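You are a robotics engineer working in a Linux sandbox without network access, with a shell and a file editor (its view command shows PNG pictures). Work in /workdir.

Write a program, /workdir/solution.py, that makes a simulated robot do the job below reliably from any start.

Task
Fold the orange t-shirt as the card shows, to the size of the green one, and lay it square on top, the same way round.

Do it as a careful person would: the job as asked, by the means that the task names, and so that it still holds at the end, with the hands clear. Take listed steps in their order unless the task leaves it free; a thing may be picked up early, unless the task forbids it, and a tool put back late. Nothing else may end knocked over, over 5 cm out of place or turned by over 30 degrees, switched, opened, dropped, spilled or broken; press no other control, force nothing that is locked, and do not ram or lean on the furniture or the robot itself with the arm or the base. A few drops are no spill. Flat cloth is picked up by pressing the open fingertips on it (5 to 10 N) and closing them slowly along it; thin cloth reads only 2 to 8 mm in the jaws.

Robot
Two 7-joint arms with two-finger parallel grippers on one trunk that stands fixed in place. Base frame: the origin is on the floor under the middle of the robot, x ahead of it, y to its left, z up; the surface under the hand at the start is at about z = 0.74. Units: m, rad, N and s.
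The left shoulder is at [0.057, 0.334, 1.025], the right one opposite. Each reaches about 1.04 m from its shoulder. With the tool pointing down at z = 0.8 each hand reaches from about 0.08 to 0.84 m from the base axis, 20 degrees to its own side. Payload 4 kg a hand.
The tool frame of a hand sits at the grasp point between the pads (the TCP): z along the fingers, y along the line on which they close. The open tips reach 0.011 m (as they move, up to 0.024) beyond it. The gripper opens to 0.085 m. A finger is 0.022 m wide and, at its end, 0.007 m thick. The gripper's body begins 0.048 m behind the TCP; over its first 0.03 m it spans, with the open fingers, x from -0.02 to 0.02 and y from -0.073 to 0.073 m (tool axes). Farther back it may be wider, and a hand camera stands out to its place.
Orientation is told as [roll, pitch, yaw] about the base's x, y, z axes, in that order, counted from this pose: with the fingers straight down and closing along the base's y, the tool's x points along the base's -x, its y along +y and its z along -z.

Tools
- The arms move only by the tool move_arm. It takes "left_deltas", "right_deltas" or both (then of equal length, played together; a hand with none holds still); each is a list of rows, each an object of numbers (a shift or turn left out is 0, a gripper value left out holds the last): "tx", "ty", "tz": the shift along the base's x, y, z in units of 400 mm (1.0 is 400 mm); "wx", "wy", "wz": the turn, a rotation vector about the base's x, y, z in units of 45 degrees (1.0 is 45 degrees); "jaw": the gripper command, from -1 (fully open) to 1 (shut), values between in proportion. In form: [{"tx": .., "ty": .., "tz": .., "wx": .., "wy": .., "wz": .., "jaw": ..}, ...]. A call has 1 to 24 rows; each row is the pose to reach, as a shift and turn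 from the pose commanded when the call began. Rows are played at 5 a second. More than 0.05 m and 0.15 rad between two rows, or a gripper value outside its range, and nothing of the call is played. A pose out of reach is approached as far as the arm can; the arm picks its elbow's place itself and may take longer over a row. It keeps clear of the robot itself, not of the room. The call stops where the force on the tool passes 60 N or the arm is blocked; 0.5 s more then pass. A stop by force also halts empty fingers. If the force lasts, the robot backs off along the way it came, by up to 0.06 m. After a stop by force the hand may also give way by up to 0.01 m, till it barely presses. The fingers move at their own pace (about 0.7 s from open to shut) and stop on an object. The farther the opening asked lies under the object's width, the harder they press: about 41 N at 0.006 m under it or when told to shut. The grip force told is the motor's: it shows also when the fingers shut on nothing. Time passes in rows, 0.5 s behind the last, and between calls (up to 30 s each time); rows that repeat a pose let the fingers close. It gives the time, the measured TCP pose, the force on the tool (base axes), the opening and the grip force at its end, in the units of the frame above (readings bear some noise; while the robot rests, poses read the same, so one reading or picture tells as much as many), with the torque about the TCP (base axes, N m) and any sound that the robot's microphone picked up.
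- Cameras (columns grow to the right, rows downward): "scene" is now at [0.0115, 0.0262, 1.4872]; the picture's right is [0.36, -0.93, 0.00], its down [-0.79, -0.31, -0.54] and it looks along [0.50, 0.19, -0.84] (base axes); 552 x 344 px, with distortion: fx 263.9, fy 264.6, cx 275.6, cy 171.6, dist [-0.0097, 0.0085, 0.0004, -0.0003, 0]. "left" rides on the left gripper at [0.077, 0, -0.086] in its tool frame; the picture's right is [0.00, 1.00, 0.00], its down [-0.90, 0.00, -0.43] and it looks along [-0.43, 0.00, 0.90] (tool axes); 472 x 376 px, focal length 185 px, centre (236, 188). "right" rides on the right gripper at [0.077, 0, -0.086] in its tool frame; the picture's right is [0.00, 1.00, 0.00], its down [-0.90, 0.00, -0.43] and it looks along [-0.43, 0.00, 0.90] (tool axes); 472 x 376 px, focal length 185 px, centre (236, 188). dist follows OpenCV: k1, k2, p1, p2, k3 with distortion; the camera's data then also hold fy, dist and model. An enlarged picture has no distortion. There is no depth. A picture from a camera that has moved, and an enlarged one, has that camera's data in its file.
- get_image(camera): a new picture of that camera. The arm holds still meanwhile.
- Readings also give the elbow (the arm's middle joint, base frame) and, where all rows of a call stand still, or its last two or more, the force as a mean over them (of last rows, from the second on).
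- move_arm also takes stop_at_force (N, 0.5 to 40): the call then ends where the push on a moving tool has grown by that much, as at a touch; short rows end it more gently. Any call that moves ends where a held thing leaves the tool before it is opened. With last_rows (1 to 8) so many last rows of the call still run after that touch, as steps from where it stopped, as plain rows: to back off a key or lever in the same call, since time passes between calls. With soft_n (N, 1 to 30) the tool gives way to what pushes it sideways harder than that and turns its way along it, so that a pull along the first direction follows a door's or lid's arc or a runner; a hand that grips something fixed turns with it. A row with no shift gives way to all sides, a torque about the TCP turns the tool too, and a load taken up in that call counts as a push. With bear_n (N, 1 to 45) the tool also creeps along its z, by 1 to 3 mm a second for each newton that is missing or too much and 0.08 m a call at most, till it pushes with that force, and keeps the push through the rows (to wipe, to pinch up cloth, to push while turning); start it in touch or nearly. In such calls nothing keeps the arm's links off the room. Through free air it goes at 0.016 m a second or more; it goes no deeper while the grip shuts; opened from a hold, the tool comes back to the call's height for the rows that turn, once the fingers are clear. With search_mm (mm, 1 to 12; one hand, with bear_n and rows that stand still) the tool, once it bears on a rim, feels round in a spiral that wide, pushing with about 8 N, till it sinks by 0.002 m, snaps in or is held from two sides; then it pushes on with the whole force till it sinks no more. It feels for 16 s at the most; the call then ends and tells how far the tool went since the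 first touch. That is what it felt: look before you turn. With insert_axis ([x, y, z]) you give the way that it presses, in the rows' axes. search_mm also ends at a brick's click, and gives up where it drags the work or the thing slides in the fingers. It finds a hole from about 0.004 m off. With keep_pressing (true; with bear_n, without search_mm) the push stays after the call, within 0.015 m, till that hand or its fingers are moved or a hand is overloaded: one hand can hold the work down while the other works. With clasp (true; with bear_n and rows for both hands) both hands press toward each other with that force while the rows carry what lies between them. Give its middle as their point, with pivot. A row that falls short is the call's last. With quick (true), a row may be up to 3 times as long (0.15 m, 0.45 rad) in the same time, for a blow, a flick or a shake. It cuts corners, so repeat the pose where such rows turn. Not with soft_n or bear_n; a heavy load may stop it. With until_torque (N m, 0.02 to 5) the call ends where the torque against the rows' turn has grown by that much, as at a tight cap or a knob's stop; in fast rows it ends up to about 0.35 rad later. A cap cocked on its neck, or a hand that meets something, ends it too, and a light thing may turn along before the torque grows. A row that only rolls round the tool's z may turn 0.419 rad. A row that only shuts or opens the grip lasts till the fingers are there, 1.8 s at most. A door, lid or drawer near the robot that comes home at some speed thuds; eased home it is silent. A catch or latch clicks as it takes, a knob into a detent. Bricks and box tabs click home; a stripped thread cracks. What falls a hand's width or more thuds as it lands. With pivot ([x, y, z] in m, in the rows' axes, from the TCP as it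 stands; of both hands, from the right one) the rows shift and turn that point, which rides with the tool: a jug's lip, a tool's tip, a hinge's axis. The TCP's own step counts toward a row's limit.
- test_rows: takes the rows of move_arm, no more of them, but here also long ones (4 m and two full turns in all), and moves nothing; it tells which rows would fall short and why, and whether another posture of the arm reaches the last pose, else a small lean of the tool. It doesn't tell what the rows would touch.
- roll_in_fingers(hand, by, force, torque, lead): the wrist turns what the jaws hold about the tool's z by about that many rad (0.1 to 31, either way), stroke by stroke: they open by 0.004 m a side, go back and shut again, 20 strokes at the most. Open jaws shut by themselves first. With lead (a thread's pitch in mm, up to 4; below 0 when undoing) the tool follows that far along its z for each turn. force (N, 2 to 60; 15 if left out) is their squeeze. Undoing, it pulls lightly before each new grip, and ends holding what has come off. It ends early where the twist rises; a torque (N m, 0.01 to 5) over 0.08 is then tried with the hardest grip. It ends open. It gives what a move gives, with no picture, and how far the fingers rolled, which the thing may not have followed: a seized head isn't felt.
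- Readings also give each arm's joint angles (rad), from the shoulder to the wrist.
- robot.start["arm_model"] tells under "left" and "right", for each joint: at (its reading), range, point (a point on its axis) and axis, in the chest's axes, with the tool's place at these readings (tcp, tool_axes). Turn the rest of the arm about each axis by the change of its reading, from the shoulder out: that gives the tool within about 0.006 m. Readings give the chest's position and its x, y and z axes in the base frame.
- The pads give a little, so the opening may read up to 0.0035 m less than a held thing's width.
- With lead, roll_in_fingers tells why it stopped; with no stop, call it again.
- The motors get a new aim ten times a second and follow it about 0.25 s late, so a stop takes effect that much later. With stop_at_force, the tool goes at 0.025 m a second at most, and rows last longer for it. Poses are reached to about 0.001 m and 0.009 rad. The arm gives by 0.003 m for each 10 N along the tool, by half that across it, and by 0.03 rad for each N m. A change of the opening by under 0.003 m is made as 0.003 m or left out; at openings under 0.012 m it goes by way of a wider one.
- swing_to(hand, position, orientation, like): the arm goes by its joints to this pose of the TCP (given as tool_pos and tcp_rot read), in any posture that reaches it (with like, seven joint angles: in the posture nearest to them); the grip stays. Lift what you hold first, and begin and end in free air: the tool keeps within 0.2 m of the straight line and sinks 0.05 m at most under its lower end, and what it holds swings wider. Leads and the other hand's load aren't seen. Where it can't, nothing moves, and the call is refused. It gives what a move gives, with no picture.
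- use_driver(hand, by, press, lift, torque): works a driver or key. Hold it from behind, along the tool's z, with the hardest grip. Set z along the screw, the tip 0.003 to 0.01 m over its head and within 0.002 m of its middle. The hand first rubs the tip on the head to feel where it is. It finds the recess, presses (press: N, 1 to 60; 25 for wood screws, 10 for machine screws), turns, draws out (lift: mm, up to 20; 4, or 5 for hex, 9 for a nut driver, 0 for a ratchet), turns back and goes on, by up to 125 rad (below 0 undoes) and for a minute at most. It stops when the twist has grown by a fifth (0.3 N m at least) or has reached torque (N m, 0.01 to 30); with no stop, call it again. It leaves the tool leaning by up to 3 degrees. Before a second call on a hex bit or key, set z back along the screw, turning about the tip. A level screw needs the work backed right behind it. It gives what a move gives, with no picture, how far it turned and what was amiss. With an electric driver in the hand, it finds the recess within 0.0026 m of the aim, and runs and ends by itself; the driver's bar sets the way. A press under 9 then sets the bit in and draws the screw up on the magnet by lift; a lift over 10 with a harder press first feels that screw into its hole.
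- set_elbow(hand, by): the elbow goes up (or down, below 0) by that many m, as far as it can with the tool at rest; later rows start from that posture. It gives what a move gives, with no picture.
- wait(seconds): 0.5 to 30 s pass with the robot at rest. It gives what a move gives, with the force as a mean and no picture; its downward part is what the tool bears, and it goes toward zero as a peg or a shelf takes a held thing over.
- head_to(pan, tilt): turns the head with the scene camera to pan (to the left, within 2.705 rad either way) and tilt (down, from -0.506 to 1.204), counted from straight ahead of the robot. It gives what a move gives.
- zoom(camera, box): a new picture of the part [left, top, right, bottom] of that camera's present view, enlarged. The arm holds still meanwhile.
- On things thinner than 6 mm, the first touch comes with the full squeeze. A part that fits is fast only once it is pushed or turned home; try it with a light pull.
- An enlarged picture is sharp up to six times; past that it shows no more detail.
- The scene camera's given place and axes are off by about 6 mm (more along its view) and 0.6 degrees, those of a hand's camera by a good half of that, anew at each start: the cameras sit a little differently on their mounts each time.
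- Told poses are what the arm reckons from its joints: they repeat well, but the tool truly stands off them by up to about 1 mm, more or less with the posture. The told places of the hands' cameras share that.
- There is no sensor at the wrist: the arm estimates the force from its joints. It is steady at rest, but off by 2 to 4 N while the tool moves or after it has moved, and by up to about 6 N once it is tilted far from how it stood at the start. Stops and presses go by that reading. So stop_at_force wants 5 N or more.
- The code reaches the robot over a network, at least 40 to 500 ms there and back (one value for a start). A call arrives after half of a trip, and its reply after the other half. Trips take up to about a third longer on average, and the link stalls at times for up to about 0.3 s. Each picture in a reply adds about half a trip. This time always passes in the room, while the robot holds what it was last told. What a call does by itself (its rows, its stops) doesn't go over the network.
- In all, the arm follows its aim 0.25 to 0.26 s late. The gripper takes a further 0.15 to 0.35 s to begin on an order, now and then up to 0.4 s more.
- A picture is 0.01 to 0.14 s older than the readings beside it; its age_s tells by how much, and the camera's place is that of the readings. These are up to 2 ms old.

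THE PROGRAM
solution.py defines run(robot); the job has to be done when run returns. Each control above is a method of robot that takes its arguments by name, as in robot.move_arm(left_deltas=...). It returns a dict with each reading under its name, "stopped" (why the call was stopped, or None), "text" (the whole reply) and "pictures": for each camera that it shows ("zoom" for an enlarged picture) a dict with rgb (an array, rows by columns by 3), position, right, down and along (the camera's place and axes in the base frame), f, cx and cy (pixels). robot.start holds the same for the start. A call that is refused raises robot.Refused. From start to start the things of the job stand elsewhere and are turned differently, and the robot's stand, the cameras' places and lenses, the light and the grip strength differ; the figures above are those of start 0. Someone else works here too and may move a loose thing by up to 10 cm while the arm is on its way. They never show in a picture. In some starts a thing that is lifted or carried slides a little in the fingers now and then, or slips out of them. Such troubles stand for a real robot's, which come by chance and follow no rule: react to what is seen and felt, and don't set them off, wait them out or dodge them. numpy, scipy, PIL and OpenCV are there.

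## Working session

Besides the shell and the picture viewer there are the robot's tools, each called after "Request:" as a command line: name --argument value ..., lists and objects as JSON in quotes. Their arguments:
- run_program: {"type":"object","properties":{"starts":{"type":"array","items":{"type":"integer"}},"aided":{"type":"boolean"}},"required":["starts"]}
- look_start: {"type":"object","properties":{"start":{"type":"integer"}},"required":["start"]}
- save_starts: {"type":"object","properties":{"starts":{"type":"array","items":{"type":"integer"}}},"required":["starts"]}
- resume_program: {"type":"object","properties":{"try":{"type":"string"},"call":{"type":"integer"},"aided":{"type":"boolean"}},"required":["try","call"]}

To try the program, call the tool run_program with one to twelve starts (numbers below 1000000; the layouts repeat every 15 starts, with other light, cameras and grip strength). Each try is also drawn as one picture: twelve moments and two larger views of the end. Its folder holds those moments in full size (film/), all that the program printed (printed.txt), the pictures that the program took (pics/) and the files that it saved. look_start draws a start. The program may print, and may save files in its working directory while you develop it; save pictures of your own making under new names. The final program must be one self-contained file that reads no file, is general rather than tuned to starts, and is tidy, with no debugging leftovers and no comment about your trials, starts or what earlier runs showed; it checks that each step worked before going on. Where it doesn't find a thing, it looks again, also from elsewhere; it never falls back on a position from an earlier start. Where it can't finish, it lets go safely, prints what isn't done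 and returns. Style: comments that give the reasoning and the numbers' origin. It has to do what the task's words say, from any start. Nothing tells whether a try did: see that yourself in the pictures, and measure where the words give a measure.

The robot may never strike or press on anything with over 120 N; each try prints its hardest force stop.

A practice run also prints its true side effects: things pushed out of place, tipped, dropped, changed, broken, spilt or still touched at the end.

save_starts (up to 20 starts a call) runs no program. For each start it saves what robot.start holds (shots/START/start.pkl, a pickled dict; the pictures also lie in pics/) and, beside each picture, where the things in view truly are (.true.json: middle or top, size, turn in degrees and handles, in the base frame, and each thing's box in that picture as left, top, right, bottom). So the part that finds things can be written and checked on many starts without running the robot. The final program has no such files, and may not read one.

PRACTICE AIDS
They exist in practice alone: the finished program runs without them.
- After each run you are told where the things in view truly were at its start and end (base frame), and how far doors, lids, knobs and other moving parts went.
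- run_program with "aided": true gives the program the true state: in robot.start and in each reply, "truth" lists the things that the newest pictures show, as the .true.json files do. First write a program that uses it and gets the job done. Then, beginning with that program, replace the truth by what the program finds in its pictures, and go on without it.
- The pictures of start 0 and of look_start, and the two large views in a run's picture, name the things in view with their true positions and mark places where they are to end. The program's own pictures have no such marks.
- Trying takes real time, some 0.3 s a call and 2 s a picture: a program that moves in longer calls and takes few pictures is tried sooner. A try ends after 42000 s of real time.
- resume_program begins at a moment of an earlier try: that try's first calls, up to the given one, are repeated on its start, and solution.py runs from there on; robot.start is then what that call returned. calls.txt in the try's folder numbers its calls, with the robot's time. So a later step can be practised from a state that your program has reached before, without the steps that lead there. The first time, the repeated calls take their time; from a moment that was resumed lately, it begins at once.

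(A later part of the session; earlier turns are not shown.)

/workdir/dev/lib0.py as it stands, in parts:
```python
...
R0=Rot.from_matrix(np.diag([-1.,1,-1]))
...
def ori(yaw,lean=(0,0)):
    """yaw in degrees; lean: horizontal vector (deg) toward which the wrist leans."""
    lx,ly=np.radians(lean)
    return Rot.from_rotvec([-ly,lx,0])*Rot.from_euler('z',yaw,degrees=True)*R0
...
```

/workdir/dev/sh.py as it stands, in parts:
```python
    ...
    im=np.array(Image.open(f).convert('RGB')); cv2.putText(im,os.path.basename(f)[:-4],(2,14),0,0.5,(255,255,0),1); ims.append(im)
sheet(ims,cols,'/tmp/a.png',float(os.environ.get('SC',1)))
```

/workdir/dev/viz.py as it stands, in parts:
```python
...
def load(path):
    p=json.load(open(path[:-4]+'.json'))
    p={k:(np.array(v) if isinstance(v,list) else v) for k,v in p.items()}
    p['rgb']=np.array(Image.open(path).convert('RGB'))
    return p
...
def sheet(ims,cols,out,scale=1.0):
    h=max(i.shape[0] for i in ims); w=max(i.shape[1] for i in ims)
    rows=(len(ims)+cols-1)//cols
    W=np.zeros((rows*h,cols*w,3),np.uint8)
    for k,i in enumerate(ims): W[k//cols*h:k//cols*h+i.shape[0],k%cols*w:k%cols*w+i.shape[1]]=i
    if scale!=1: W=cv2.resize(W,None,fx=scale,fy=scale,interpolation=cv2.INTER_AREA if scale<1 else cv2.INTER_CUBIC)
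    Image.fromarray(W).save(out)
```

Request:
run_program --starts '[0,15,30,45]' --aided true

```text
start 0: the program ran to its end; ended at 18 s after 13 calls; force stops 0; side effects: none; picture: runs/005_start0/film.png
truly, at the start (base frame, m): orange t-shirt middle [0.53, 0.116, 0.742], its own corners (two of the hem, then the upper outer ends) [[0.715, -0.101, 0.742], [0.383, -0.129, 0.742], [0.268, 0.209, 0.743], [0.771, 0.252, 0.743]], the middle of its top edge [0.512, 0.318, 0.742], 100% lying open; folded green t-shirt middle [0.492, -0.331, 0.78], turned -72.0 degrees; folded blue t-shirt middle [0.49, -0.325, 0.759], turned -75.0 degrees; pile board middle [0.489, -0.329, 0.744], turned -74.0 degrees; folding card middle [0.787, -0.369, 0.873], turned -86.0 degrees
truly, at the end (base frame, m): orange t-shirt middle [0.547, 0.116, 0.745], its own corners (two of the hem, then the upper outer ends) [[0.712, -0.102, 0.742], [0.501, -0.116, 0.759], [0.419, 0.212, 0.754], [0.767, 0.251, 0.742]], the middle of its top edge [0.507, 0.314, 0.742], 83% lying open; folded green t-shirt middle [0.492, -0.331, 0.78], turned -72.0 degrees; folded blue t-shirt middle [0.49, -0.325, 0.759], turned -75.0 degrees; pile board middle [0.489, -0.329, 0.744], turned -74.0 degrees; folding card middle [0.787, -0.369, 0.873], turned -86.0 degrees; white washing tub middle [0.895, 0.03, 0.785], turned -95.0 degrees
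0.3, 1.5] w 0.0304 0.1
      r [0.3998, -0.1025, 0.7673] [ -0.1  -0.2 -84.9] F [1.1, 1.6, 1.2] w 0.0301 0.0
[2] pinch      t=7.3 wall=133 stop: None
      l [0.3185, 0.1863, 0.7665] [  0.   -0.1 -85. ] F [-1.8, 0.1, 7.4] w 0.0035 7.8
      r [0.4125, -0.1, 0.7661] [  0.1   0.  -84.9] F [0.5, 1.0, 5.4] w 0.0046 10.2
      truth [[0.711, -0.102, 0.742], [0.401, -0.123, 0.743], [0.296, 0.21, 0.741], [0.768, 0.25, 0.742]] neck [0.509, 0.316, 0.742] top 0.755 c [0.527, 0.115, 0.742] 1.0
[3] mid        t=10.4 wall=278 stop: None
      l [0.4568, 0.1991, 0.8455] [  0.    0.3 -84.8] F [-1.5, -1.5, 0.1] w 0.0035 7.6
      r [0.4634, -0.0983, 0.8025] [  0.1   0.  -85.4] F [0.6, 1.3, -0.4] w 0.0046 10.8
       ['left hand out of reach, approached as far as the arm can: row 10 (row 10: joint 6, 7 at its end (1 is at the shoulder); short by 0.009 m and 0.0 rad)']
      truth [[0.712, -0.102, 0.742], [0.453, -0.121, 0.77], [0.438, 0.221, 0.809], [0.767, 0.251, 0.742]] neck [0.508, 0.315, 0.742] top 0.835 c [0.546, 0.116, 0.752] 0.83
[6] over       t=12.7 wall=376 stop: None
      l [0.4573, 0.199, 0.845] [  0.1   0.3 -84.8] F [-0.7, -1.4, 0.7] w 0.0035 7.9
      r [0.4692, -0.0968, 0.8031] [ -0.2  -0.1 -85. ] F [0.4, 1.0, 0.4] w 0.0046 11.0
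       ['left hand out of reach, approached as far as the arm can: row 1 (row 1: joint 6, 7 at its end (1 is at the shoulder); short by 0.025 m and 0.017 rad)']
      truth [[0.712, -0.102, 0.742], [0.459, -0.12, 0.771], [0.438, 0.221, 0.809], [0.767, 0.251, 0.742]] neck [0.508, 0.315, 0.742] top 0.833 c [0.547, 0.116, 0.752] 0.82
[9] clear      t=15.7 wall=471 stop: None
      l [0.4605, 0.1984, 0.8549] [  0.6   0.4 -84.3] F [-0.8, -0.4, -0.6] w 0.0304 0.1
      r [0.4791, -0.0963, 0.8235] [ -0.2  -0.1 -85. ] F [2.1, 1.2, 0.9] w 0.0304 0.1
       ['left hand out of reach, approached as far as the arm can: row 2 (row 2: joint 6, 7 at its end (1 is at the shoulder); short by 0.012 m and 0.0 rad)']
      truth [[0.712, -0.102, 0.742], [0.501, -0.116, 0.759], [0.419, 0.212, 0.754], [0.767, 0.251, 0.742]] neck [0.507, 0.314, 0.742] top 0.774 c [0.547, 0.116, 0.745] 0.83
[13] end        t=15.7 wall=480 stop: None
      l [0.4605, 0.1984, 0.8549] [  0.6   0.4 -84.3] F [-0.8, -0.4, -0.6] w 0.0304 0.1
      r [0.4791, -0.0963, 0.8235] [ -0.2  -0.1 -85. ] F [2.1, 1.2, 0.9] w 0.0304 0.1
       ['left hand out of reach, approached as far as the arm can: row 2 (row 2: joint 6, 7 at its end (1 is at the shoulder); short by 0.012 m and 0.0 rad)']

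start 15: the program crashed; ended at 8 s after 6 calls; force stops 0; side effects: ts tee is still touched; picture: runs/005_start15/film.png
truly, at the start (base frame, m): orange t-shirt middle [0.53, 0.116, 0.742], its own corners (two of the hem, then the upper outer ends) [[0.715, -0.101, 0.742], [0.383, -0.129, 0.742], [0.268, 0.209, 0.743], [0.771, 0.252, 0.743]], the middle of its top edge [0.512, 0.318, 0.742], 100% lying open; folded green t-shirt middle [0.492, -0.331, 0.78], turned -72.0 degrees; folded blue t-shirt middle [0.49, -0.325, 0.759], turned -75.0 degrees; pile board middle [0.489, -0.329, 0.744], turned -74.0 degrees; folding card middle [0.787, -0.369, 0.873], turned -86.0 degrees
truly, at the end (base frame, m): orange t-shirt middle [0.536, 0.116, 0.75], its own corners (two of the hem, then the upper outer ends) [[0.713, -0.1, 0.742], [0.43, -0.12, 0.771], [0.386, 0.224, 0.81], [0.766, 0.253, 0.742]], the middle of its top edge [0.506, 0.316, 0.742], 90% lying open; folded blue t-shirt middle [0.49, -0.325, 0.759], turned -75.0 degrees; folded green t-shirt middle [0.492, -0.331, 0.78], turned -72.0 degrees; pile board middle [0.489, -0.329, 0.744], turned -74.0 degrees; folding card middle [0.787, -0.369, 0.873], turned -86.0 degrees
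variant 1
[1] above      t=3.4 wall=17 stop: None
      l [0.3059, 0.1856, 0.7674] [  0.   -0.1 -85.2] F [-0.5, 0.1, -0.1] w 0.0296 0.0
      r [0.3997, -0.1017, 0.7671] [ -0.1   0.1 -85. ] F [-0.4, -1.0, 0.2] w 0.03 0.1
[2] pinch      t=6.1 wall=108 stop: None
      l [0.3179, 0.1865, 0.7663] [  0.1   0.  -85.1] F [-2.8, 0.1, 9.0] w 0.0036 8.6
      r [0.412, -0.1004, 0.7661] [  0.1   0.3 -85. ] F [-1.1, 0.9, 7.8] w 0.0032 41.9
      truth [[0.713, -0.1, 0.742], [0.4, -0.122, 0.743], [0.296, 0.211, 0.741], [0.767, 0.253, 0.742]] neck [0.508, 0.317, 0.742] top 0.755 c [0.527, 0.116, 0.742] 1.0
[3] mid        t=8.3 wall=222 stop: None
      l [0.4079, 0.1946, 0.8439] [-17.3  -0.1 -84.9] F [-0.2, -0.1, -0.4] w 0.0036 8.5
      r [0.4495, -0.0999, 0.8018] [-17.7  -0.1 -85.2] F [-0.9, -0.3, -0.8] w 0.0028 41.5
       ['left hand out of reach, approached as far as the arm can: row 7 (row 7: joint 6, 7 at its end (1 is at the shoulder); short by 0.004 m and 0.0 rad)']
      truth [[0.713, -0.1, 0.742], [0.429, -0.12, 0.772], [0.386, 0.224, 0.81], [0.766, 0.253, 0.742]] neck [0.506, 0.316, 0.742] top 0.834 c [0.536, 0.116, 0.75] 0.9
Traceback (most recent call last):
  File "solution.py", line 117, in run
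    b.play({h:p[10:] for h,p in paths.items()}); b.show('over'); tr(b)
    ~~~~~~^^^^^^^^^^^^^^^^^^^^^^^^^^^^^^^^^^^^^
  File "solution.py", line 42, in play
    r=s.call('move_arm',**{h+'_deltas':s.rows(h,p[i:i+size]) for h,p in paths.items()},**kw)
  File "solution.py", line 20, in call
    r=getattr(s.r,name)(**kw); s.n+=1
Refused: row 1 steps farther than a row can; nothing moved

start 30: the program ran to its end; ended at 23 s after 13 calls; force stops 0; side effects: none; picture: runs/005_start30/film.png
truly, at the start (base frame, m): orange t-shirt middle [0.53, 0.116, 0.742], its own corners (two of the hem, then the upper outer ends) [[0.715, -0.101, 0.742], [0.383, -0.129, 0.742], [0.268, 0.209, 0.743], [0.771, 0.252, 0.743]], the middle of its top edge [0.512, 0.318, 0.742], 100% lying open; folded green t-shirt middle [0.492, -0.331, 0.78], turned -72.0 degrees; folded blue t-shirt middle [0.49, -0.325, 0.759], turned -75.0 degrees; pile board middle [0.489, -0.329, 0.744], turned -74.0 degrees; folding card middle [0.787, -0.369, 0.873], turned -86.0 degrees; white washing tub middle [0.895, 0.03, 0.785], turned -95.0 degrees
truly, at the end (base frame, m): orange t-shirt middle [0.569, 0.113, 0.746], its own corners (two of the hem, then the upper outer ends) [[0.712, -0.099, 0.742], [0.5, -0.101, 0.753], [0.521, 0.218, 0.753], [0.758, 0.251, 0.742]], the middle of its top edge [0.497, 0.308, 0.742], 69% lying open; folded green t-shirt middle [0.492, -0.331, 0.78], turned -72.0 degrees; folded blue t-shirt middle [0.49, -0.325, 0.759], turned -75.0 degrees; pile board middle [0.489, -0.329, 0.744], turned -74.0 degrees; folding card middle [0.787, -0.369, 0.873], turned -86.0 degrees
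variant 2
[1] above      t=2.8 wall=15 stop: None
      l [0.299, 0.1848, 0.767] [ 0.2 -0.1  4.7] F [0.4, 0.2, 1.3] w 0.03 0.0
      r [0.3918, -0.0926, 0.7669] [-0.2  0.   4.9] F [2.4, 1.7, 0.4] w 0.0305 0.1
[2] pinch      t=11.8 wall=326 stop: None
      l [0.2998, 0.1844, 0.7663] [0.1 0.1 5.1] F [1.2, 0.1, 6.8] w 0.0045 3.3
      r [0.393, -0.0922, 0.7662] [ 0.2 -0.1  5.2] F [1.2, 3.3, 7.1] w 0.0053 2.6
      truth [[0.711, -0.099, 0.742], [0.386, -0.114, 0.743], [0.272, 0.198, 0.742], [0.76, 0.25, 0.742]] neck [0.5, 0.311, 0.742] top 0.757 c [0.522, 0.112, 0.742] 1.0
[3] mid        t=14.5 wall=406 stop: None
      l [0.4712, 0.2005, 0.8568] [-0.1  0.2  4.6] F [0.6, -0.5, -0.7] w 0.0045 3.5
      r [0.4689, -0.0877, 0.809] [-0.2 -0.1  4.6] F [2.3, 1.8, 0.2] w 0.0048 1.9
      truth [[0.711, -0.099, 0.742], [0.464, -0.101, 0.764], [0.442, 0.212, 0.824], [0.758, 0.251, 0.742]] neck [0.497, 0.308, 0.742] top 0.845 c [0.552, 0.114, 0.757] 0.74
[6] over       t=17.1 wall=482 stop: None
      l [0.5489, 0.206, 0.7784] [ 0.  -0.3  5. ] F [-0.2, -1.0, 1.1] w 0.0045 3.9
      r [0.5044, -0.0829, 0.7781] [-0.2  0.3  4.6] F [1.1, 0.9, 0.8] w 0.0048 3.0
      truth [[0.712, -0.099, 0.742], [0.503, -0.099, 0.749], [0.521, 0.22, 0.752], [0.758, 0.251, 0.742]] neck [0.497, 0.308, 0.742] top 0.766 c [0.569, 0.114, 0.745] 0.69
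[9] clear      t=21.1 wall=564 stop: None
      l [0.5088, 0.3536, 0.9606] [ 0.2 -0.2  4.9] F [0.8, -0.4, 0.5] w 0.0305 0.1
      r [0.5591, -0.2302, 0.9611] [ 0.2 -0.2  5.2] F [1.7, 1.8, -0.6] w 0.03 0.0
      truth [[0.712, -0.099, 0.742], [0.5, -0.101, 0.753], [0.521, 0.218, 0.753], [0.758, 0.251, 0.742]] neck [0.497, 0.308, 0.742] top 0.775 c [0.569, 0.113, 0.746] 0.69
[13] end        t=21.1 wall=570 stop: None
      l [0.5088, 0.3536, 0.9606] [ 0.2 -0.2  4.9] F [0.8, -0.4, 0.5] w 0.0305 0.1
      r [0.5591, -0.2302, 0.9611] [ 0.2 -0.2  5.2] F [1.7, 1.8, -0.6] w 0.03 0.0

start 45: the program ran to its end; ended at 13 s after 13 calls; force stops 0; side effects: none; picture: runs/005_start45/film.png
truly, at the start (base frame, m): orange t-shirt middle [0.53, 0.116, 0.742], its own corners (two of the hem, then the upper outer ends) [[0.715, -0.101, 0.742], [0.383, -0.129, 0.742], [0.268, 0.209, 0.743], [0.771, 0.252, 0.743]], the middle of its top edge [0.512, 0.318, 0.742], 100% lying open; folded green t-shirt middle [0.492, -0.331, 0.78], turned -72.0 degrees; folded blue t-shirt middle [0.49, -0.325, 0.759], turned -75.0 degrees; pile board middle [0.489, -0.329, 0.744], turned -74.0 degrees; folding card middle [0.787, -0.369, 0.873], turned -86.0 degrees
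truly, at the end (base frame, m): orange t-shirt middle [0.545, 0.116, 0.745], its own corners (two of the hem, then the upper outer ends) [[0.711, -0.102, 0.742], [0.492, -0.113, 0.755], [0.427, 0.181, 0.773], [0.767, 0.251, 0.742]], the middle of its top edge [0.508, 0.316, 0.742], 85% lying open; folded green t-shirt middle [0.492, -0.331, 0.78], turned -72.0 degrees; folded blue t-shirt middle [0.49, -0.325, 0.759], turned -75.0 degrees; pile board middle [0.489, -0.329, 0.744], turned -74.0 degrees; folding card middle [0.787, -0.369, 0.873], turned -86.0 degrees; white washing tub middle [0.895, 0.03, 0.785], turned -95.0 degrees
 w 0.0205 0.0
      r [0.3946, -0.1032, 0.7682] [  0.   -0.1 -85.1] F [0.4, -0.6, 0.0] w 0.0205 0.1
[2] pinch      t=6.2 wall=105 stop: None
      l [0.3083, 0.1851, 0.7664] [  0.    0.  -85.3] F [-1.8, -2.5, 5.7] w 0.0012 13.0
      r [0.4025, -0.1015, 0.7662] [  0.2   0.1 -85.2] F [-2.0, -0.8, 8.8] w 0.0031 4.4
      truth [[0.711, -0.102, 0.742], [0.398, -0.122, 0.746], [0.286, 0.21, 0.741], [0.767, 0.251, 0.742]] neck [0.508, 0.316, 0.742] top 0.753 c [0.526, 0.115, 0.742] 1.0
[3] mid        t=9.0 wall=174 stop: None
      l [0.457, 0.1989, 0.8532] [  0.    0.  -84.9] F [-0.2, -1.9, -1.0] w 0.0009 12.6
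      r [0.4679, -0.0977, 0.8033] [ -0.4  -0.1 -85.2] F [-0.9, 0.1, 0.7] w 0.0031 4.1
       ['left hand out of reach, approached as far as the arm can: row 10 (row 10: joint 6, 7 at its end (1 is at the shoulder); short by 0.012 m and 0.0 rad)']
      truth [[0.711, -0.102, 0.742], [0.461, -0.116, 0.779], [0.448, 0.188, 0.811], [0.767, 0.251, 0.742]] neck [0.508, 0.316, 0.742] top 0.832 c [0.544, 0.116, 0.749] 0.84
[6] over       t=10.1 wall=205 stop: None
      l [0.4588, 0.199, 0.8532] [  0.1   0.1 -84.4] F [-0.1, -2.1, -0.4] w 0.0009 12.5
      r [0.4746, -0.0957, 0.8033] [  0.1  -0.1 -85.2] F [-1.0, 0.1, -0.8] w 0.0031 3.9
       ['left hand out of reach, approached as far as the arm can: row 1 (row 1: joint 6, 7 at its end (1 is at the shoulder); short by 0.03 m and 0.0 rad)']
      truth [[0.711, -0.102, 0.742], [0.468, -0.114, 0.779], [0.45, 0.188, 0.811], [0.767, 0.251, 0.742]] neck [0.508, 0.316, 0.742] top 0.832 c [0.545, 0.116, 0.749] 0.84
[9] clear      t=11.9 wall=254 stop: None
      l [0.4612, 0.1987, 0.863] [  0.2   0.1 -84. ] F [0.3, -1.2, -2.0] w 0.0301 0.0
      r [0.4845, -0.0954, 0.8232] [  0.1  -0.1 -84.7] F [-0.5, 0.0, -0.8] w 0.0301 0.0
       ['left hand out of reach, approached as far as the arm can: row 2 (row 2: joint 6, 7 at its end (1 is at the shoulder); short by 0.012 m and 0.0 rad)']
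      truth [[0.711, -0.102, 0.742], [0.492, -0.113, 0.755], [0.427, 0.181, 0.773], [0.767, 0.251, 0.742]] neck [0.508, 0.316, 0.742] top 0.794 c [0.545, 0.116, 0.745] 0.85
[13] end        t=11.9 wall=259 stop: None
      l [0.4612, 0.1987, 0.863] [  0.2   0.1 -84. ] F [0.3, -1.2, -2.0] w 0.0301 0.0
      r [0.4845, -0.0954, 0.8232] [  0.1  -0.1 -84.7] F [-0.5, 0.0, -0.8] w 0.0301 0.0
       ['left hand out of reach, approached as far as the arm can: row 2 (row 2: joint 6, 7 at its end (1 is at the shoulder); short by 0.012 m and 0.0 rad)']
```

```bash
cd /workdir; ls -ld --time-style=full-iso runs/*; for d in $(ls -d runs/* | tail -4); do cat $d/printed.txt; done
```

```text
drwxr-xr-x 4 agent agent 4096 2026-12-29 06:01:12.319172908 +0000 runs/002_start0
drwxr-xr-x 4 agent agent 4096 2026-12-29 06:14:13.067197048 +0000 runs/003_start0
drwxr-xr-x 4 agent agent 4096 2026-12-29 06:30:03.571226437 +0000 runs/005_start0
drwxr-xr-x 4 agent agent 4096 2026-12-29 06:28:53.795224279 +0000 runs/005_start15
drwxr-xr-x 4 agent agent 4096 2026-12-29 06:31:33.199229208 +0000 runs/005_start30
drwxr-xr-x 4 agent agent 4096 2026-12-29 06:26:27.167219746 +0000 runs/005_start45
variant 0
[1] above      t=3.7 wall=21 stop: None
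      l [0.3058, 0.1852, 0.767] [  0.    0.1 -85.3] F [-0.3, 0.3, 1.5] w 0.0304 0.1
      r [0.3998, -0.1025, 0.7673] [ -0.1  -0.2 -84.9] F [1.1, 1.6, 1.2] w 0.0301 0.0
[2] pinch      t=7.3 wall=133 stop: None
      l [0.3185, 0.1863, 0.7665] [  0.   -0.1 -85. ] F [-1.8, 0.1, 7.4] w 0.0035 7.8
      r [0.4125, -0.1, 0.7661] [  0.1   0.  -84.9] F [0.5, 1.0, 5.4] w 0.0046 10.2
      truth [[0.711, -0.102, 0.742], [0.401, -0.123, 0.743], [0.296, 0.21, 0.741], [0.768, 0.25, 0.742]] neck [0.509, 0.316, 0.742] top 0.755 c [0.527, 0.115, 0.742] 1.0
[3] mid        t=10.4 wall=278 stop: None
      l [0.4568, 0.1991, 0.8455] [  0.    0.3 -84.8] F [-1.5, -1.5, 0.1] w 0.0035 7.6
      r [0.4634, -0.0983, 0.8025] [  0.1   0.  -85.4] F [0.6, 1.3, -0.4] w 0.0046 10.8
       ['left hand out of reach, approached as far as the arm can: row 10 (row 10: joint 6, 7 at its end (1 is at the shoulder); short by 0.009 m and 0.0 rad)']
      truth [[0.712, -0.102, 0.742], [0.453, -0.121, 0.77], [0.438, 0.221, 0.809], [0.767, 0.251, 0.742]] neck [0.508, 0.315, 0.742] top 0.835 c [0.546, 0.116, 0.752] 0.83
[6] over       t=12.7 wall=376 stop: None
      l [0.4573, 0.199, 0.845] [  0.1   0.3 -84.8] F [-0.7, -1.4, 0.7] w 0.0035 7.9
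      r [0.4692, -0.0968, 0.8031] [ -0.2  -0.1 -85. ] F [0.4, 1.0, 0.4] w 0.0046 11.0
       ['left hand out of reach, approached as far as the arm can: row 1 (row 1: joint 6, 7 at its end (1 is at the shoulder); short by 0.025 m and 0.017 rad)']
      truth [[0.712, -0.102, 0.742], [0.459, -0.12, 0.771], [0.438, 0.221, 0.809], [0.767, 0.251, 0.742]] neck [0.508, 0.315, 0.742] top 0.833 c [0.547, 0.116, 0.752] 0.82
[9] clear      t=15.7 wall=471 stop: None
      l [0.4605, 0.1984, 0.8549] [  0.6   0.4 -84.3] F [-0.8, -0.4, -0.6] w 0.0304 0.1
      r [0.4791, -0.0963, 0.8235] [ -0.2  -0.1 -85. ] F [2.1, 1.2, 0.9] w 0.0304 0.1
       ['left hand out of reach, approached as far as the arm can: row 2 (row 2: joint 6, 7 at its end (1 is at the shoulder); short by 0.012 m and 0.0 rad)']
      truth [[0.712, -0.102, 0.742], [0.501, -0.116, 0.759], [0.419, 0.212, 0.754], [0.767, 0.251, 0.742]] neck [0.507, 0.314, 0.742] top 0.774 c [0.547, 0.116, 0.745] 0.83
[13] end        t=15.7 wall=480 stop: None
      l [0.4605, 0.1984, 0.8549] [  0.6   0.4 -84.3] F [-0.8, -0.4, -0.6] w 0.0304 0.1
      r [0.4791, -0.0963, 0.8235] [ -0.2  -0.1 -85. ] F [2.1, 1.2, 0.9] w 0.0304 0.1
       ['left hand out of reach, approached as far as the arm can: row 2 (row 2: joint 6, 7 at its end (1 is at the shoulder); short by 0.012 m and 0.0 rad)']
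variant 1
[1] above      t=3.4 wall=17 stop: None
      l [0.3059, 0.1856, 0.7674] [  0.   -0.1 -85.2] F [-0.5, 0.1, -0.1] w 0.0296 0.0
      r [0.3997, -0.1017, 0.7671] [ -0.1   0.1 -85. ] F [-0.4, -1.0, 0.2] w 0.03 0.1
[2] pinch      t=6.1 wall=108 stop: None
      l [0.3179, 0.1865, 0.7663] [  0.1   0.  -85.1] F [-2.8, 0.1, 9.0] w 0.0036 8.6
      r [0.412, -0.1004, 0.7661] [  0.1   0.3 -85. ] F [-1.1, 0.9, 7.8] w 0.0032 41.9
      truth [[0.713, -0.1, 0.742], [0.4, -0.122, 0.743], [0.296, 0.211, 0.741], [0.767, 0.253, 0.742]] neck [0.508, 0.317, 0.742] top 0.755 c [0.527, 0.116, 0.742] 1.0
[3] mid        t=8.3 wall=222 stop: None
      l [0.4079, 0.1946, 0.8439] [-17.3  -0.1 -84.9] F [-0.2, -0.1, -0.4] w 0.0036 8.5
      r [0.4495, -0.0999, 0.8018] [-17.7  -0.1 -85.2] F [-0.9, -0.3, -0.8] w 0.0028 41.5
       ['left hand out of reach, approached as far as the arm can: row 7 (row 7: joint 6, 7 at its end (1 is at the shoulder); short by 0.004 m and 0.0 rad)']
      truth [[0.713, -0.1, 0.742], [0.429, -0.12, 0.772], [0.386, 0.224, 0.81], [0.766, 0.253, 0.742]] neck [0.506, 0.316, 0.742] top 0.834 c [0.536, 0.116, 0.75] 0.9
Traceback (most recent call last):
  File "solution.py", line 117, in run
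    b.play({h:p[10:] for h,p in paths.items()}); b.show('over'); tr(b)
    ~~~~~~^^^^^^^^^^^^^^^^^^^^^^^^^^^^^^^^^^^^^
  File "solution.py", line 42, in play
    r=s.call('move_arm',**{h+'_deltas':s.rows(h,p[i:i+size]) for h,p in paths.items()},**kw)
  File "solution.py", line 20, in call
    r=getattr(s.r,name)(**kw); s.n+=1
Refused: row 1 steps farther than a row can; nothing moved
variant 2
[1] above      t=2.8 wall=15 stop: None
      l [0.299, 0.1848, 0.767] [ 0.2 -0.1  4.7] F [0.4, 0.2, 1.3] w 0.03 0.0
      r [0.3918, -0.0926, 0.7669] [-0.2  0.   4.9] F [2.4, 1.7, 0.4] w 0.0305 0.1
[2] pinch      t=11.8 wall=326 stop: None
      l [0.2998, 0.1844, 0.7663] [0.1 0.1 5.1] F [1.2, 0.1, 6.8] w 0.0045 3.3
      r [0.393, -0.0922, 0.7662] [ 0.2 -0.1  5.2] F [1.2, 3.3, 7.1] w 0.0053 2.6
      truth [[0.711, -0.099, 0.742], [0.386, -0.114, 0.743], [0.272, 0.198, 0.742], [0.76, 0.25, 0.742]] neck [0.5, 0.311, 0.742] top 0.757 c [0.522, 0.112, 0.742] 1.0
[3] mid        t=14.5 wall=406 stop: None
      l [0.4712, 0.2005, 0.8568] [-0.1  0.2  4.6] F [0.6, -0.5, -0.7] w 0.0045 3.5
      r [0.4689, -0.0877, 0.809] [-0.2 -0.1  4.6] F [2.3, 1.8, 0.2] w 0.0048 1.9
      truth [[0.711, -0.099, 0.742], [0.464, -0.101, 0.764], [0.442, 0.212, 0.824], [0.758, 0.251, 0.742]] neck [0.497, 0.308, 0.742] top 0.845 c [0.552, 0.114, 0.757] 0.74
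[6] over       t=17.1 wall=482 stop: None
      l [0.5489, 0.206, 0.7784] [ 0.  -0.3  5. ] F [-0.2, -1.0, 1.1] w 0.0045 3.9
      r [0.5044, -0.0829, 0.7781] [-0.2  0.3  4.6] F [1.1, 0.9, 0.8] w 0.0048 3.0
      truth [[0.712, -0.099, 0.742], [0.503, -0.099, 0.749], [0.521, 0.22, 0.752], [0.758, 0.251, 0.742]] neck [0.497, 0.308, 0.742] top 0.766 c [0.569, 0.114, 0.745] 0.69
[9] clear      t=21.1 wall=564 stop: None
      l [0.5088, 0.3536, 0.9606] [ 0.2 -0.2  4.9] F [0.8, -0.4, 0.5] w 0.0305 0.1
      r [0.5591, -0.2302, 0.9611] [ 0.2 -0.2  5.2] F [1.7, 1.8, -0.6] w 0.03 0.0
      truth [[0.712, -0.099, 0.742], [0.5, -0.101, 0.753], [0.521, 0.218, 0.753], [0.758, 0.251, 0.742]] neck [0.497, 0.308, 0.742] top 0.775 c [0.569, 0.113, 0.746] 0.69
[13] end        t=21.1 wall=570 stop: None
      l [0.5088, 0.3536, 0.9606] [ 0.2 -0.2  4.9] F [0.8, -0.4, 0.5] w 0.0305 0.1
      r [0.5591, -0.2302, 0.9611] [ 0.2 -0.2  5.2] F [1.7, 1.8, -0.6] w 0.03 0.0
variant 3
[1] above      t=3.4 wall=17 stop: None
      l [0.3011, 0.1852, 0.7685] [ -0.2   0.2 -85. ] F [0.1, -1.7, 0.0] w 0.0205 0.0
      r [0.3946, -0.1032, 0.7682] [  0.   -0.1 -85.1] F [0.4, -0.6, 0.0] w 0.0205 0.1
[2] pinch      t=6.2 wall=105 stop: None
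      l [0.3083, 0.1851, 0.7664] [  0.    0.  -85.3] F [-1.8, -2.5, 5.7] w 0.0012 13.0
      r [0.4025, -0.1015, 0.7662] [  0.2   0.1 -85.2] F [-2.0, -0.8, 8.8] w 0.0031 4.4
      truth [[0.711, -0.102, 0.742], [0.398, -0.122, 0.746], [0.286, 0.21, 0.741], [0.767, 0.251, 0.742]] neck [0.508, 0.316, 0.742] top 0.753 c [0.526, 0.115, 0.742] 1.0
[3] mid        t=9.0 wall=174 stop: None
      l [0.457, 0.1989, 0.8532] [  0.    0.  -84.9] F [-0.2, -1.9, -1.0] w 0.0009 12.6
      r [0.4679, -0.0977, 0.8033] [ -0.4  -0.1 -85.2] F [-0.9, 0.1, 0.7] w 0.0031 4.1
       ['left hand out of reach, approached as far as the arm can: row 10 (row 10: joint 6, 7 at its end (1 is at the shoulder); short by 0.012 m and 0.0 rad)']
      truth [[0.711, -0.102, 0.742], [0.461, -0.116, 0.779], [0.448, 0.188, 0.811], [0.767, 0.251, 0.742]] neck [0.508, 0.316, 0.742] top 0.832 c [0.544, 0.116, 0.749] 0.84
[6] over       t=10.1 wall=205 stop: None
      l [0.4588, 0.199, 0.8532] [  0.1   0.1 -84.4] F [-0.1, -2.1, -0.4] w 0.0009 12.5
      r [0.4746, -0.0957, 0.8033] [  0.1  -0.1 -85.2] F [-1.0, 0.1, -0.8] w 0.0031 3.9
       ['left hand out of reach, approached as far as the arm can: row 1 (row 1: joint 6, 7 at its end (1 is at the shoulder); short by 0.03 m and 0.0 rad)']
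      truth [[0.711, -0.102, 0.742], [0.468, -0.114, 0.779], [0.45, 0.188, 0.811], [0.767, 0.251, 0.742]] neck [0.508, 0.316, 0.742] top 0.832 c [0.545, 0.116, 0.749] 0.84
[9] clear      t=11.9 wall=254 stop: None
      l [0.4612, 0.1987, 0.863] [  0.2   0.1 -84. ] F [0.3, -1.2, -2.0] w 0.0301 0.0
      r [0.4845, -0.0954, 0.8232] [  0.1  -0.1 -84.7] F [-0.5, 0.0, -0.8] w 0.0301 0.0
       ['left hand out of reach, approached as far as the arm can: row 2 (row 2: joint 6, 7 at its end (1 is at the shoulder); short by 0.012 m and 0.0 rad)']
      truth [[0.711, -0.102, 0.742], [0.492, -0.113, 0.755], [0.427, 0.181, 0.773], [0.767, 0.251, 0.742]] neck [0.508, 0.316, 0.742] top 0.794 c [0.545, 0.116, 0.745] 0.85
[13] end        t=11.9 wall=259 stop: None
      l [0.4612, 0.1987, 0.863] [  0.2   0.1 -84. ] F [0.3, -1.2, -2.0] w 0.0301 0.0
      r [0.4845, -0.0954, 0.8232] [  0.1  -0.1 -84.7] F [-0.5, 0.0, -0.8] w 0.0301 0.0
       ['left hand out of reach, approached as far as the arm can: row 2 (row 2: joint 6, 7 at its end (1 is at the shoulder); short by 0.012 m and 0.0 rad)']
```

```bash
cd /workdir/dev; python3 - <<'EOF'
from viz import *
ims=[]
for s in (30,0):
    d=f'../runs/005_start{s}/pics/'
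    fs=[f for f in sorted(glob.glob(d+'*.png')) if not os.path.basename(f).startswith('000') and 'scene' not in f]
    print([os.path.basename(f) for f in fs])
    if s==0: fs=fs[-3:]
    for f in fs:
        im=np.array(Image.open(f).convert('RGB')); cv2.putText(im,f'{s} '+os.path.basename(f)[:-4],(2,14),0,0.5,(255,255,0),1); ims.append(im)
sheet(ims[:9],3,'/tmp/a.png')
EOF
```

```text
['005_left.png', '006_right.png', '009_left.png', '010_right.png', '013_zoom.png', '014_left.png', '015_right.png']
['005_left.png', '006_right.png', '009_left.png', '010_right.png', '013_zoom.png', '014_left.png', '015_right.png']
```

View /tmp/a.png

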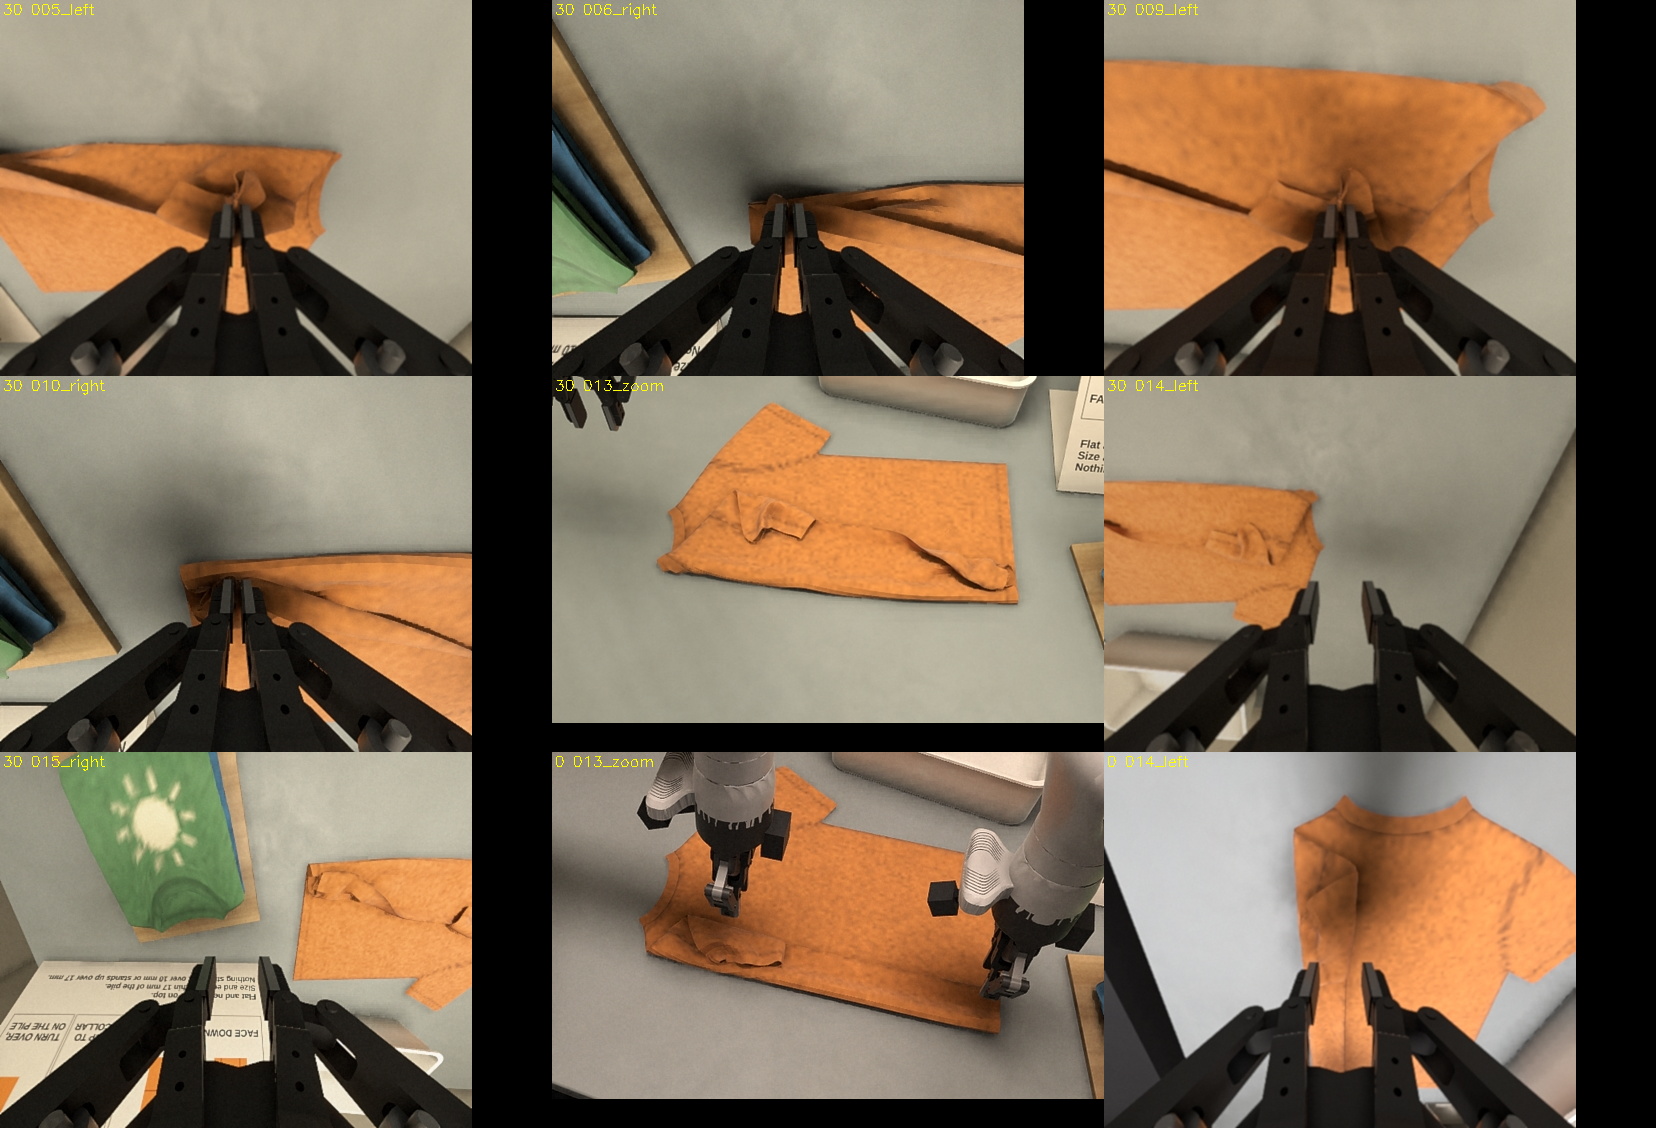

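```bash
cd /workdir/dev; cat > kin.py <<'EOF'
import numpy as np, pickle
from scipy.spatial.transform import Rotation as Rot
from lib0 import ori,R0
class Arm:
    def __init__(s,start,h):
        m=start['arm_model'][h]; s.q0=np.array(m['at']); s.lim=np.array(m['range']); s.P=np.array(m['point'])+start['chest position']
        s.A=np.array(m['axis']); s.A/=np.linalg.norm(s.A,axis=1)[:,None]; s.tcp=np.array(m['tcp'])+start['chest position']; s.T=np.array(m['tool_axes']).T
    def fk(s,q):
        R=np.eye(3); t=np.zeros(3); P=[];A=[]
        for i in range(7):
            P.append(R@s.P[i]+t); A.append(R@s.A[i])
            Ri=Rot.from_rotvec(s.A[i]*(q[i]-s.q0[i])).as_matrix()
            t=t+R@(s.P[i]-Ri@s.P[i]); R=R@Ri
        return R@s.tcp+t,R@s.T,np.array(P),np.array(A)
    def ik(s,q,p,R,it=60,elbow=None):
        q=q.copy(); R=R.as_matrix()
        for _ in range(it):
            x,T,P,A=s.fk(q)
            e=np.r_[p-x,0.3*Rot.from_matrix(R@T.T).as_rotvec()]
            J=np.vstack([np.cross(A,x-P).T,0.3*A.T])
            dq=J.T@np.linalg.solve(J@J.T+1e-4*np.eye(6),e)
            if elbow is not None:
                N=np.eye(7)-np.linalg.pinv(J)@J
                g=np.r_[np.cross(A[:3],P[3]-P[:3])[:,2],0,0,0,0]
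                dq+=N@g*elbow
            q+=dq/max(1,np.abs(dq).max()/0.3)
            if np.linalg.norm(e)<1e-4 and elbow is None: break
        return q,np.linalg.norm(e)
if __name__=='__main__':
    st=pickle.load(open('../shots/0/start.pkl','rb'))
    np.set_printoptions(precision=2,suppress=True,linewidth=150)
    L=Arm(st,'left');Rr=Arm(st,'right')
    x,T,P,A=L.fk(np.array([-0.251,0.965,-1.211,2.346,1.309,0.925,2.737])); print(x,np.degrees((Rot.from_matrix(T)*R0.inv()).as_euler('xyz')))
    x,T,P,A=Rr.fk(np.array([0.471,0.66,-0.175,1.986,0.225,0.513,0.846])); print(x,np.degrees((Rot.from_matrix(T)*R0.inv()).as_euler('xyz')))
    for nm,arm in (('L',L),('R',Rr)):
        for p in [(0.3,0.2),(0.53,0.2),(0.8,0.25),(0.53,0.4),(0.44,-0.1),(0.62,-0.1),(0.8,0.0),(0.82,0.09),(0.6,-0.3),(0.38,-0.35),(0.27,-0.21),(0.31,-0.35)]:
            q,e=arm.ik(arm.q0,np.array([*p,0.77]),ori(0)); q2,e2=arm.ik(q,np.array([*p,0.77]),ori(0),elbow=1.0)
            print(nm,p,q,'%.3f'%e,'| high elbow',q2,arm.fk(q2)[2][3])
EOF
python3 kin.py
```

```text
[0.31 0.19 0.77] [ -0.01   0.27 -85.23]
[ 0.4  -0.1   0.78] [  0.13  -0.11 -85.32]
L (0.3, 0.2) [ 0.09  0.61 -0.54  2.4   0.99  0.36  1.64] 0.000 | high elbow [ 0.33  0.54 -0.21  2.41  0.52  0.22  2.12] [0.27 0.27 1.39]
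L (0.53, 0.2) [-0.19  0.94 -0.78  1.68  0.83  0.88  2.2 ] 0.000 | high elbow [ 0.24  0.77 -0.04  1.7   0.04  0.67  2.84] [0.35 0.26 1.33]
L (0.8, 0.25) [ 0.18  1.56 -0.92 -0.2   0.93  1.69  3.12] 0.011 | high elbow [ 0.2   1.54 -1.2  -0.2   1.21  1.66  3.13] [0.47 0.26 1.04]
L (0.53, 0.4) [-0.63  0.93 -0.81  1.73  0.86  0.87  2.58] 0.000 | high elbow [-0.18  0.75 -0.05  1.75  0.05  0.64  3.24] [0.34 0.39 1.33]
L (0.44, -0.1) [ 0.48  1.06 -0.75  1.34  0.76  1.04  1.78] 0.000 | high elbow [ 0.84  0.91 -0.    1.36  0.    0.87  2.3 ] [0.29 0.08 1.28]
L (0.62, -0.1) [ 0.5   1.34 -0.78  0.53  0.77  1.42  2.27] 0.000 | high elbow [ 0.65  1.26 -0.    0.55  0.    1.33  2.49] [0.38 0.09 1.15]
L (0.8, 0.0) [ 0.41  1.5  -0.95  0.05  0.93  1.56  2.69] 0.067 | high elbow [ 0.41  1.51 -1.2   0.05  1.19  1.56  2.69] [0.45 0.17 1.06]
L (0.82, 0.09) [ 0.22  1.47 -1.16  0.25  1.14  1.49  2.7 ] 0.049 | high elbow [ 0.21  1.5  -1.42  0.25  1.41  1.52  2.68] [0.47 0.25 1.06]
L (0.6, -0.3) [ 0.94  1.57 -0.87 -0.21  0.85  1.65  2.36] 0.083 | high elbow [ 0.95  1.56 -1.02 -0.21  1.01  1.63  2.37] [ 0.31 -0.01  1.03]
L (0.38, -0.35) [ 1.07  1.45 -0.87  0.22  0.86  1.53  1.91] 0.016 | high elbow [ 1.07  1.44 -0.78  0.22  0.77  1.52  1.92] [ 0.27 -0.03  1.08]
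L (0.27, -0.21) [ 0.85  1.06 -0.72  1.31  0.73  1.04  1.46] 0.000 | high elbow [ 1.2   0.92  0.    1.33 -0.    0.89  1.94] [0.19 0.02 1.28]
L (0.31, -0.35) [ 1.14  1.41 -0.73  0.29  0.72  1.51  1.81] 0.000 | high elbow [ 1.21  1.37 -0.08  0.31  0.08  1.47  1.91] [ 0.21 -0.05  1.11]
R (0.3, 0.2) [ 0.9   0.99 -0.49  1.31  0.5   0.96  1.66] 0.000 | high elbow [ 1.15  0.93  0.01  1.32 -0.01  0.89  2.01] [ 0.2  -0.02  1.28]
R (0.53, 0.2) [ 0.74  1.31 -0.5   0.51  0.49  1.38  2.16] 0.000 | high elbow [ 0.85  1.27  0.02  0.52 -0.02  1.35  2.3 ] [ 0.33 -0.03  1.15]
R (0.8, 0.25) [ 0.66  1.49 -0.62  0.07  0.59  1.47  2.47] 0.177 | high elbow [ 0.66  1.5  -0.77  0.07  0.73  1.46  2.46] [ 0.4  -0.08  1.06]
R (0.53, 0.4) [ 0.93  1.46 -0.95  0.23  0.91  1.44  2.04] 0.111 | high elbow [ 0.92  1.48 -1.09  0.23  1.05  1.45  2.03] [ 0.32 -0.    1.07]
R (0.44, -0.1) [ 0.23  0.77 -0.47  1.85  0.55  0.65  2.11] 0.000 | high elbow [ 0.51  0.71 -0.04  1.86  0.05  0.57  2.56] [ 0.3  -0.2   1.34]
R (0.62, -0.1) [ 0.15  1.04 -0.51  1.19  0.51  1.03  2.43] 0.000 | high elbow [ 0.39  0.98  0.01  1.21 -0.02  0.96  2.76] [ 0.38 -0.2   1.26]
R (0.8, 0.0) [ 0.4   1.47 -0.59  0.12  0.57  1.53  2.69] 0.068 | high elbow [ 0.4   1.47 -0.69  0.12  0.66  1.53  2.68] [ 0.45 -0.18  1.07]
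R (0.82, 0.09) [ 0.49  1.48 -0.61  0.08  0.58  1.51  2.62] 0.117 | high elbow [ 0.49  1.49 -0.74  0.08  0.71  1.51  2.61] [ 0.43 -0.14  1.06]
R (0.6, -0.3) [-0.22  0.93 -0.5   1.48  0.53  0.87  2.69] 0.000 | high elbow [ 0.05  0.86  0.    1.5  -0.    0.79  3.09] [ 0.38 -0.32  1.3 ]
R (0.38, -0.35) [-0.36  0.61 -0.39  2.26  0.64  0.38  2.57] 0.000 | high elbow [-0.17  0.58 -0.14  2.26  0.25  0.31  2.96] [ 0.28 -0.37  1.38]
R (0.27, -0.21) [ 0.36  0.53 -0.21  2.51  0.73  0.16  1.88] 0.000 | high elbow [ 0.4   0.52 -0.15  2.51  0.57  0.14  2.05] [ 0.25 -0.25  1.39]
R (0.31, -0.35) [-0.27  0.53 -0.25  2.48  0.74  0.19  2.47] 0.000 | high elbow [-0.21  0.53 -0.16  2.48  0.53  0.16  2.69] [ 0.26 -0.38  1.39]
```

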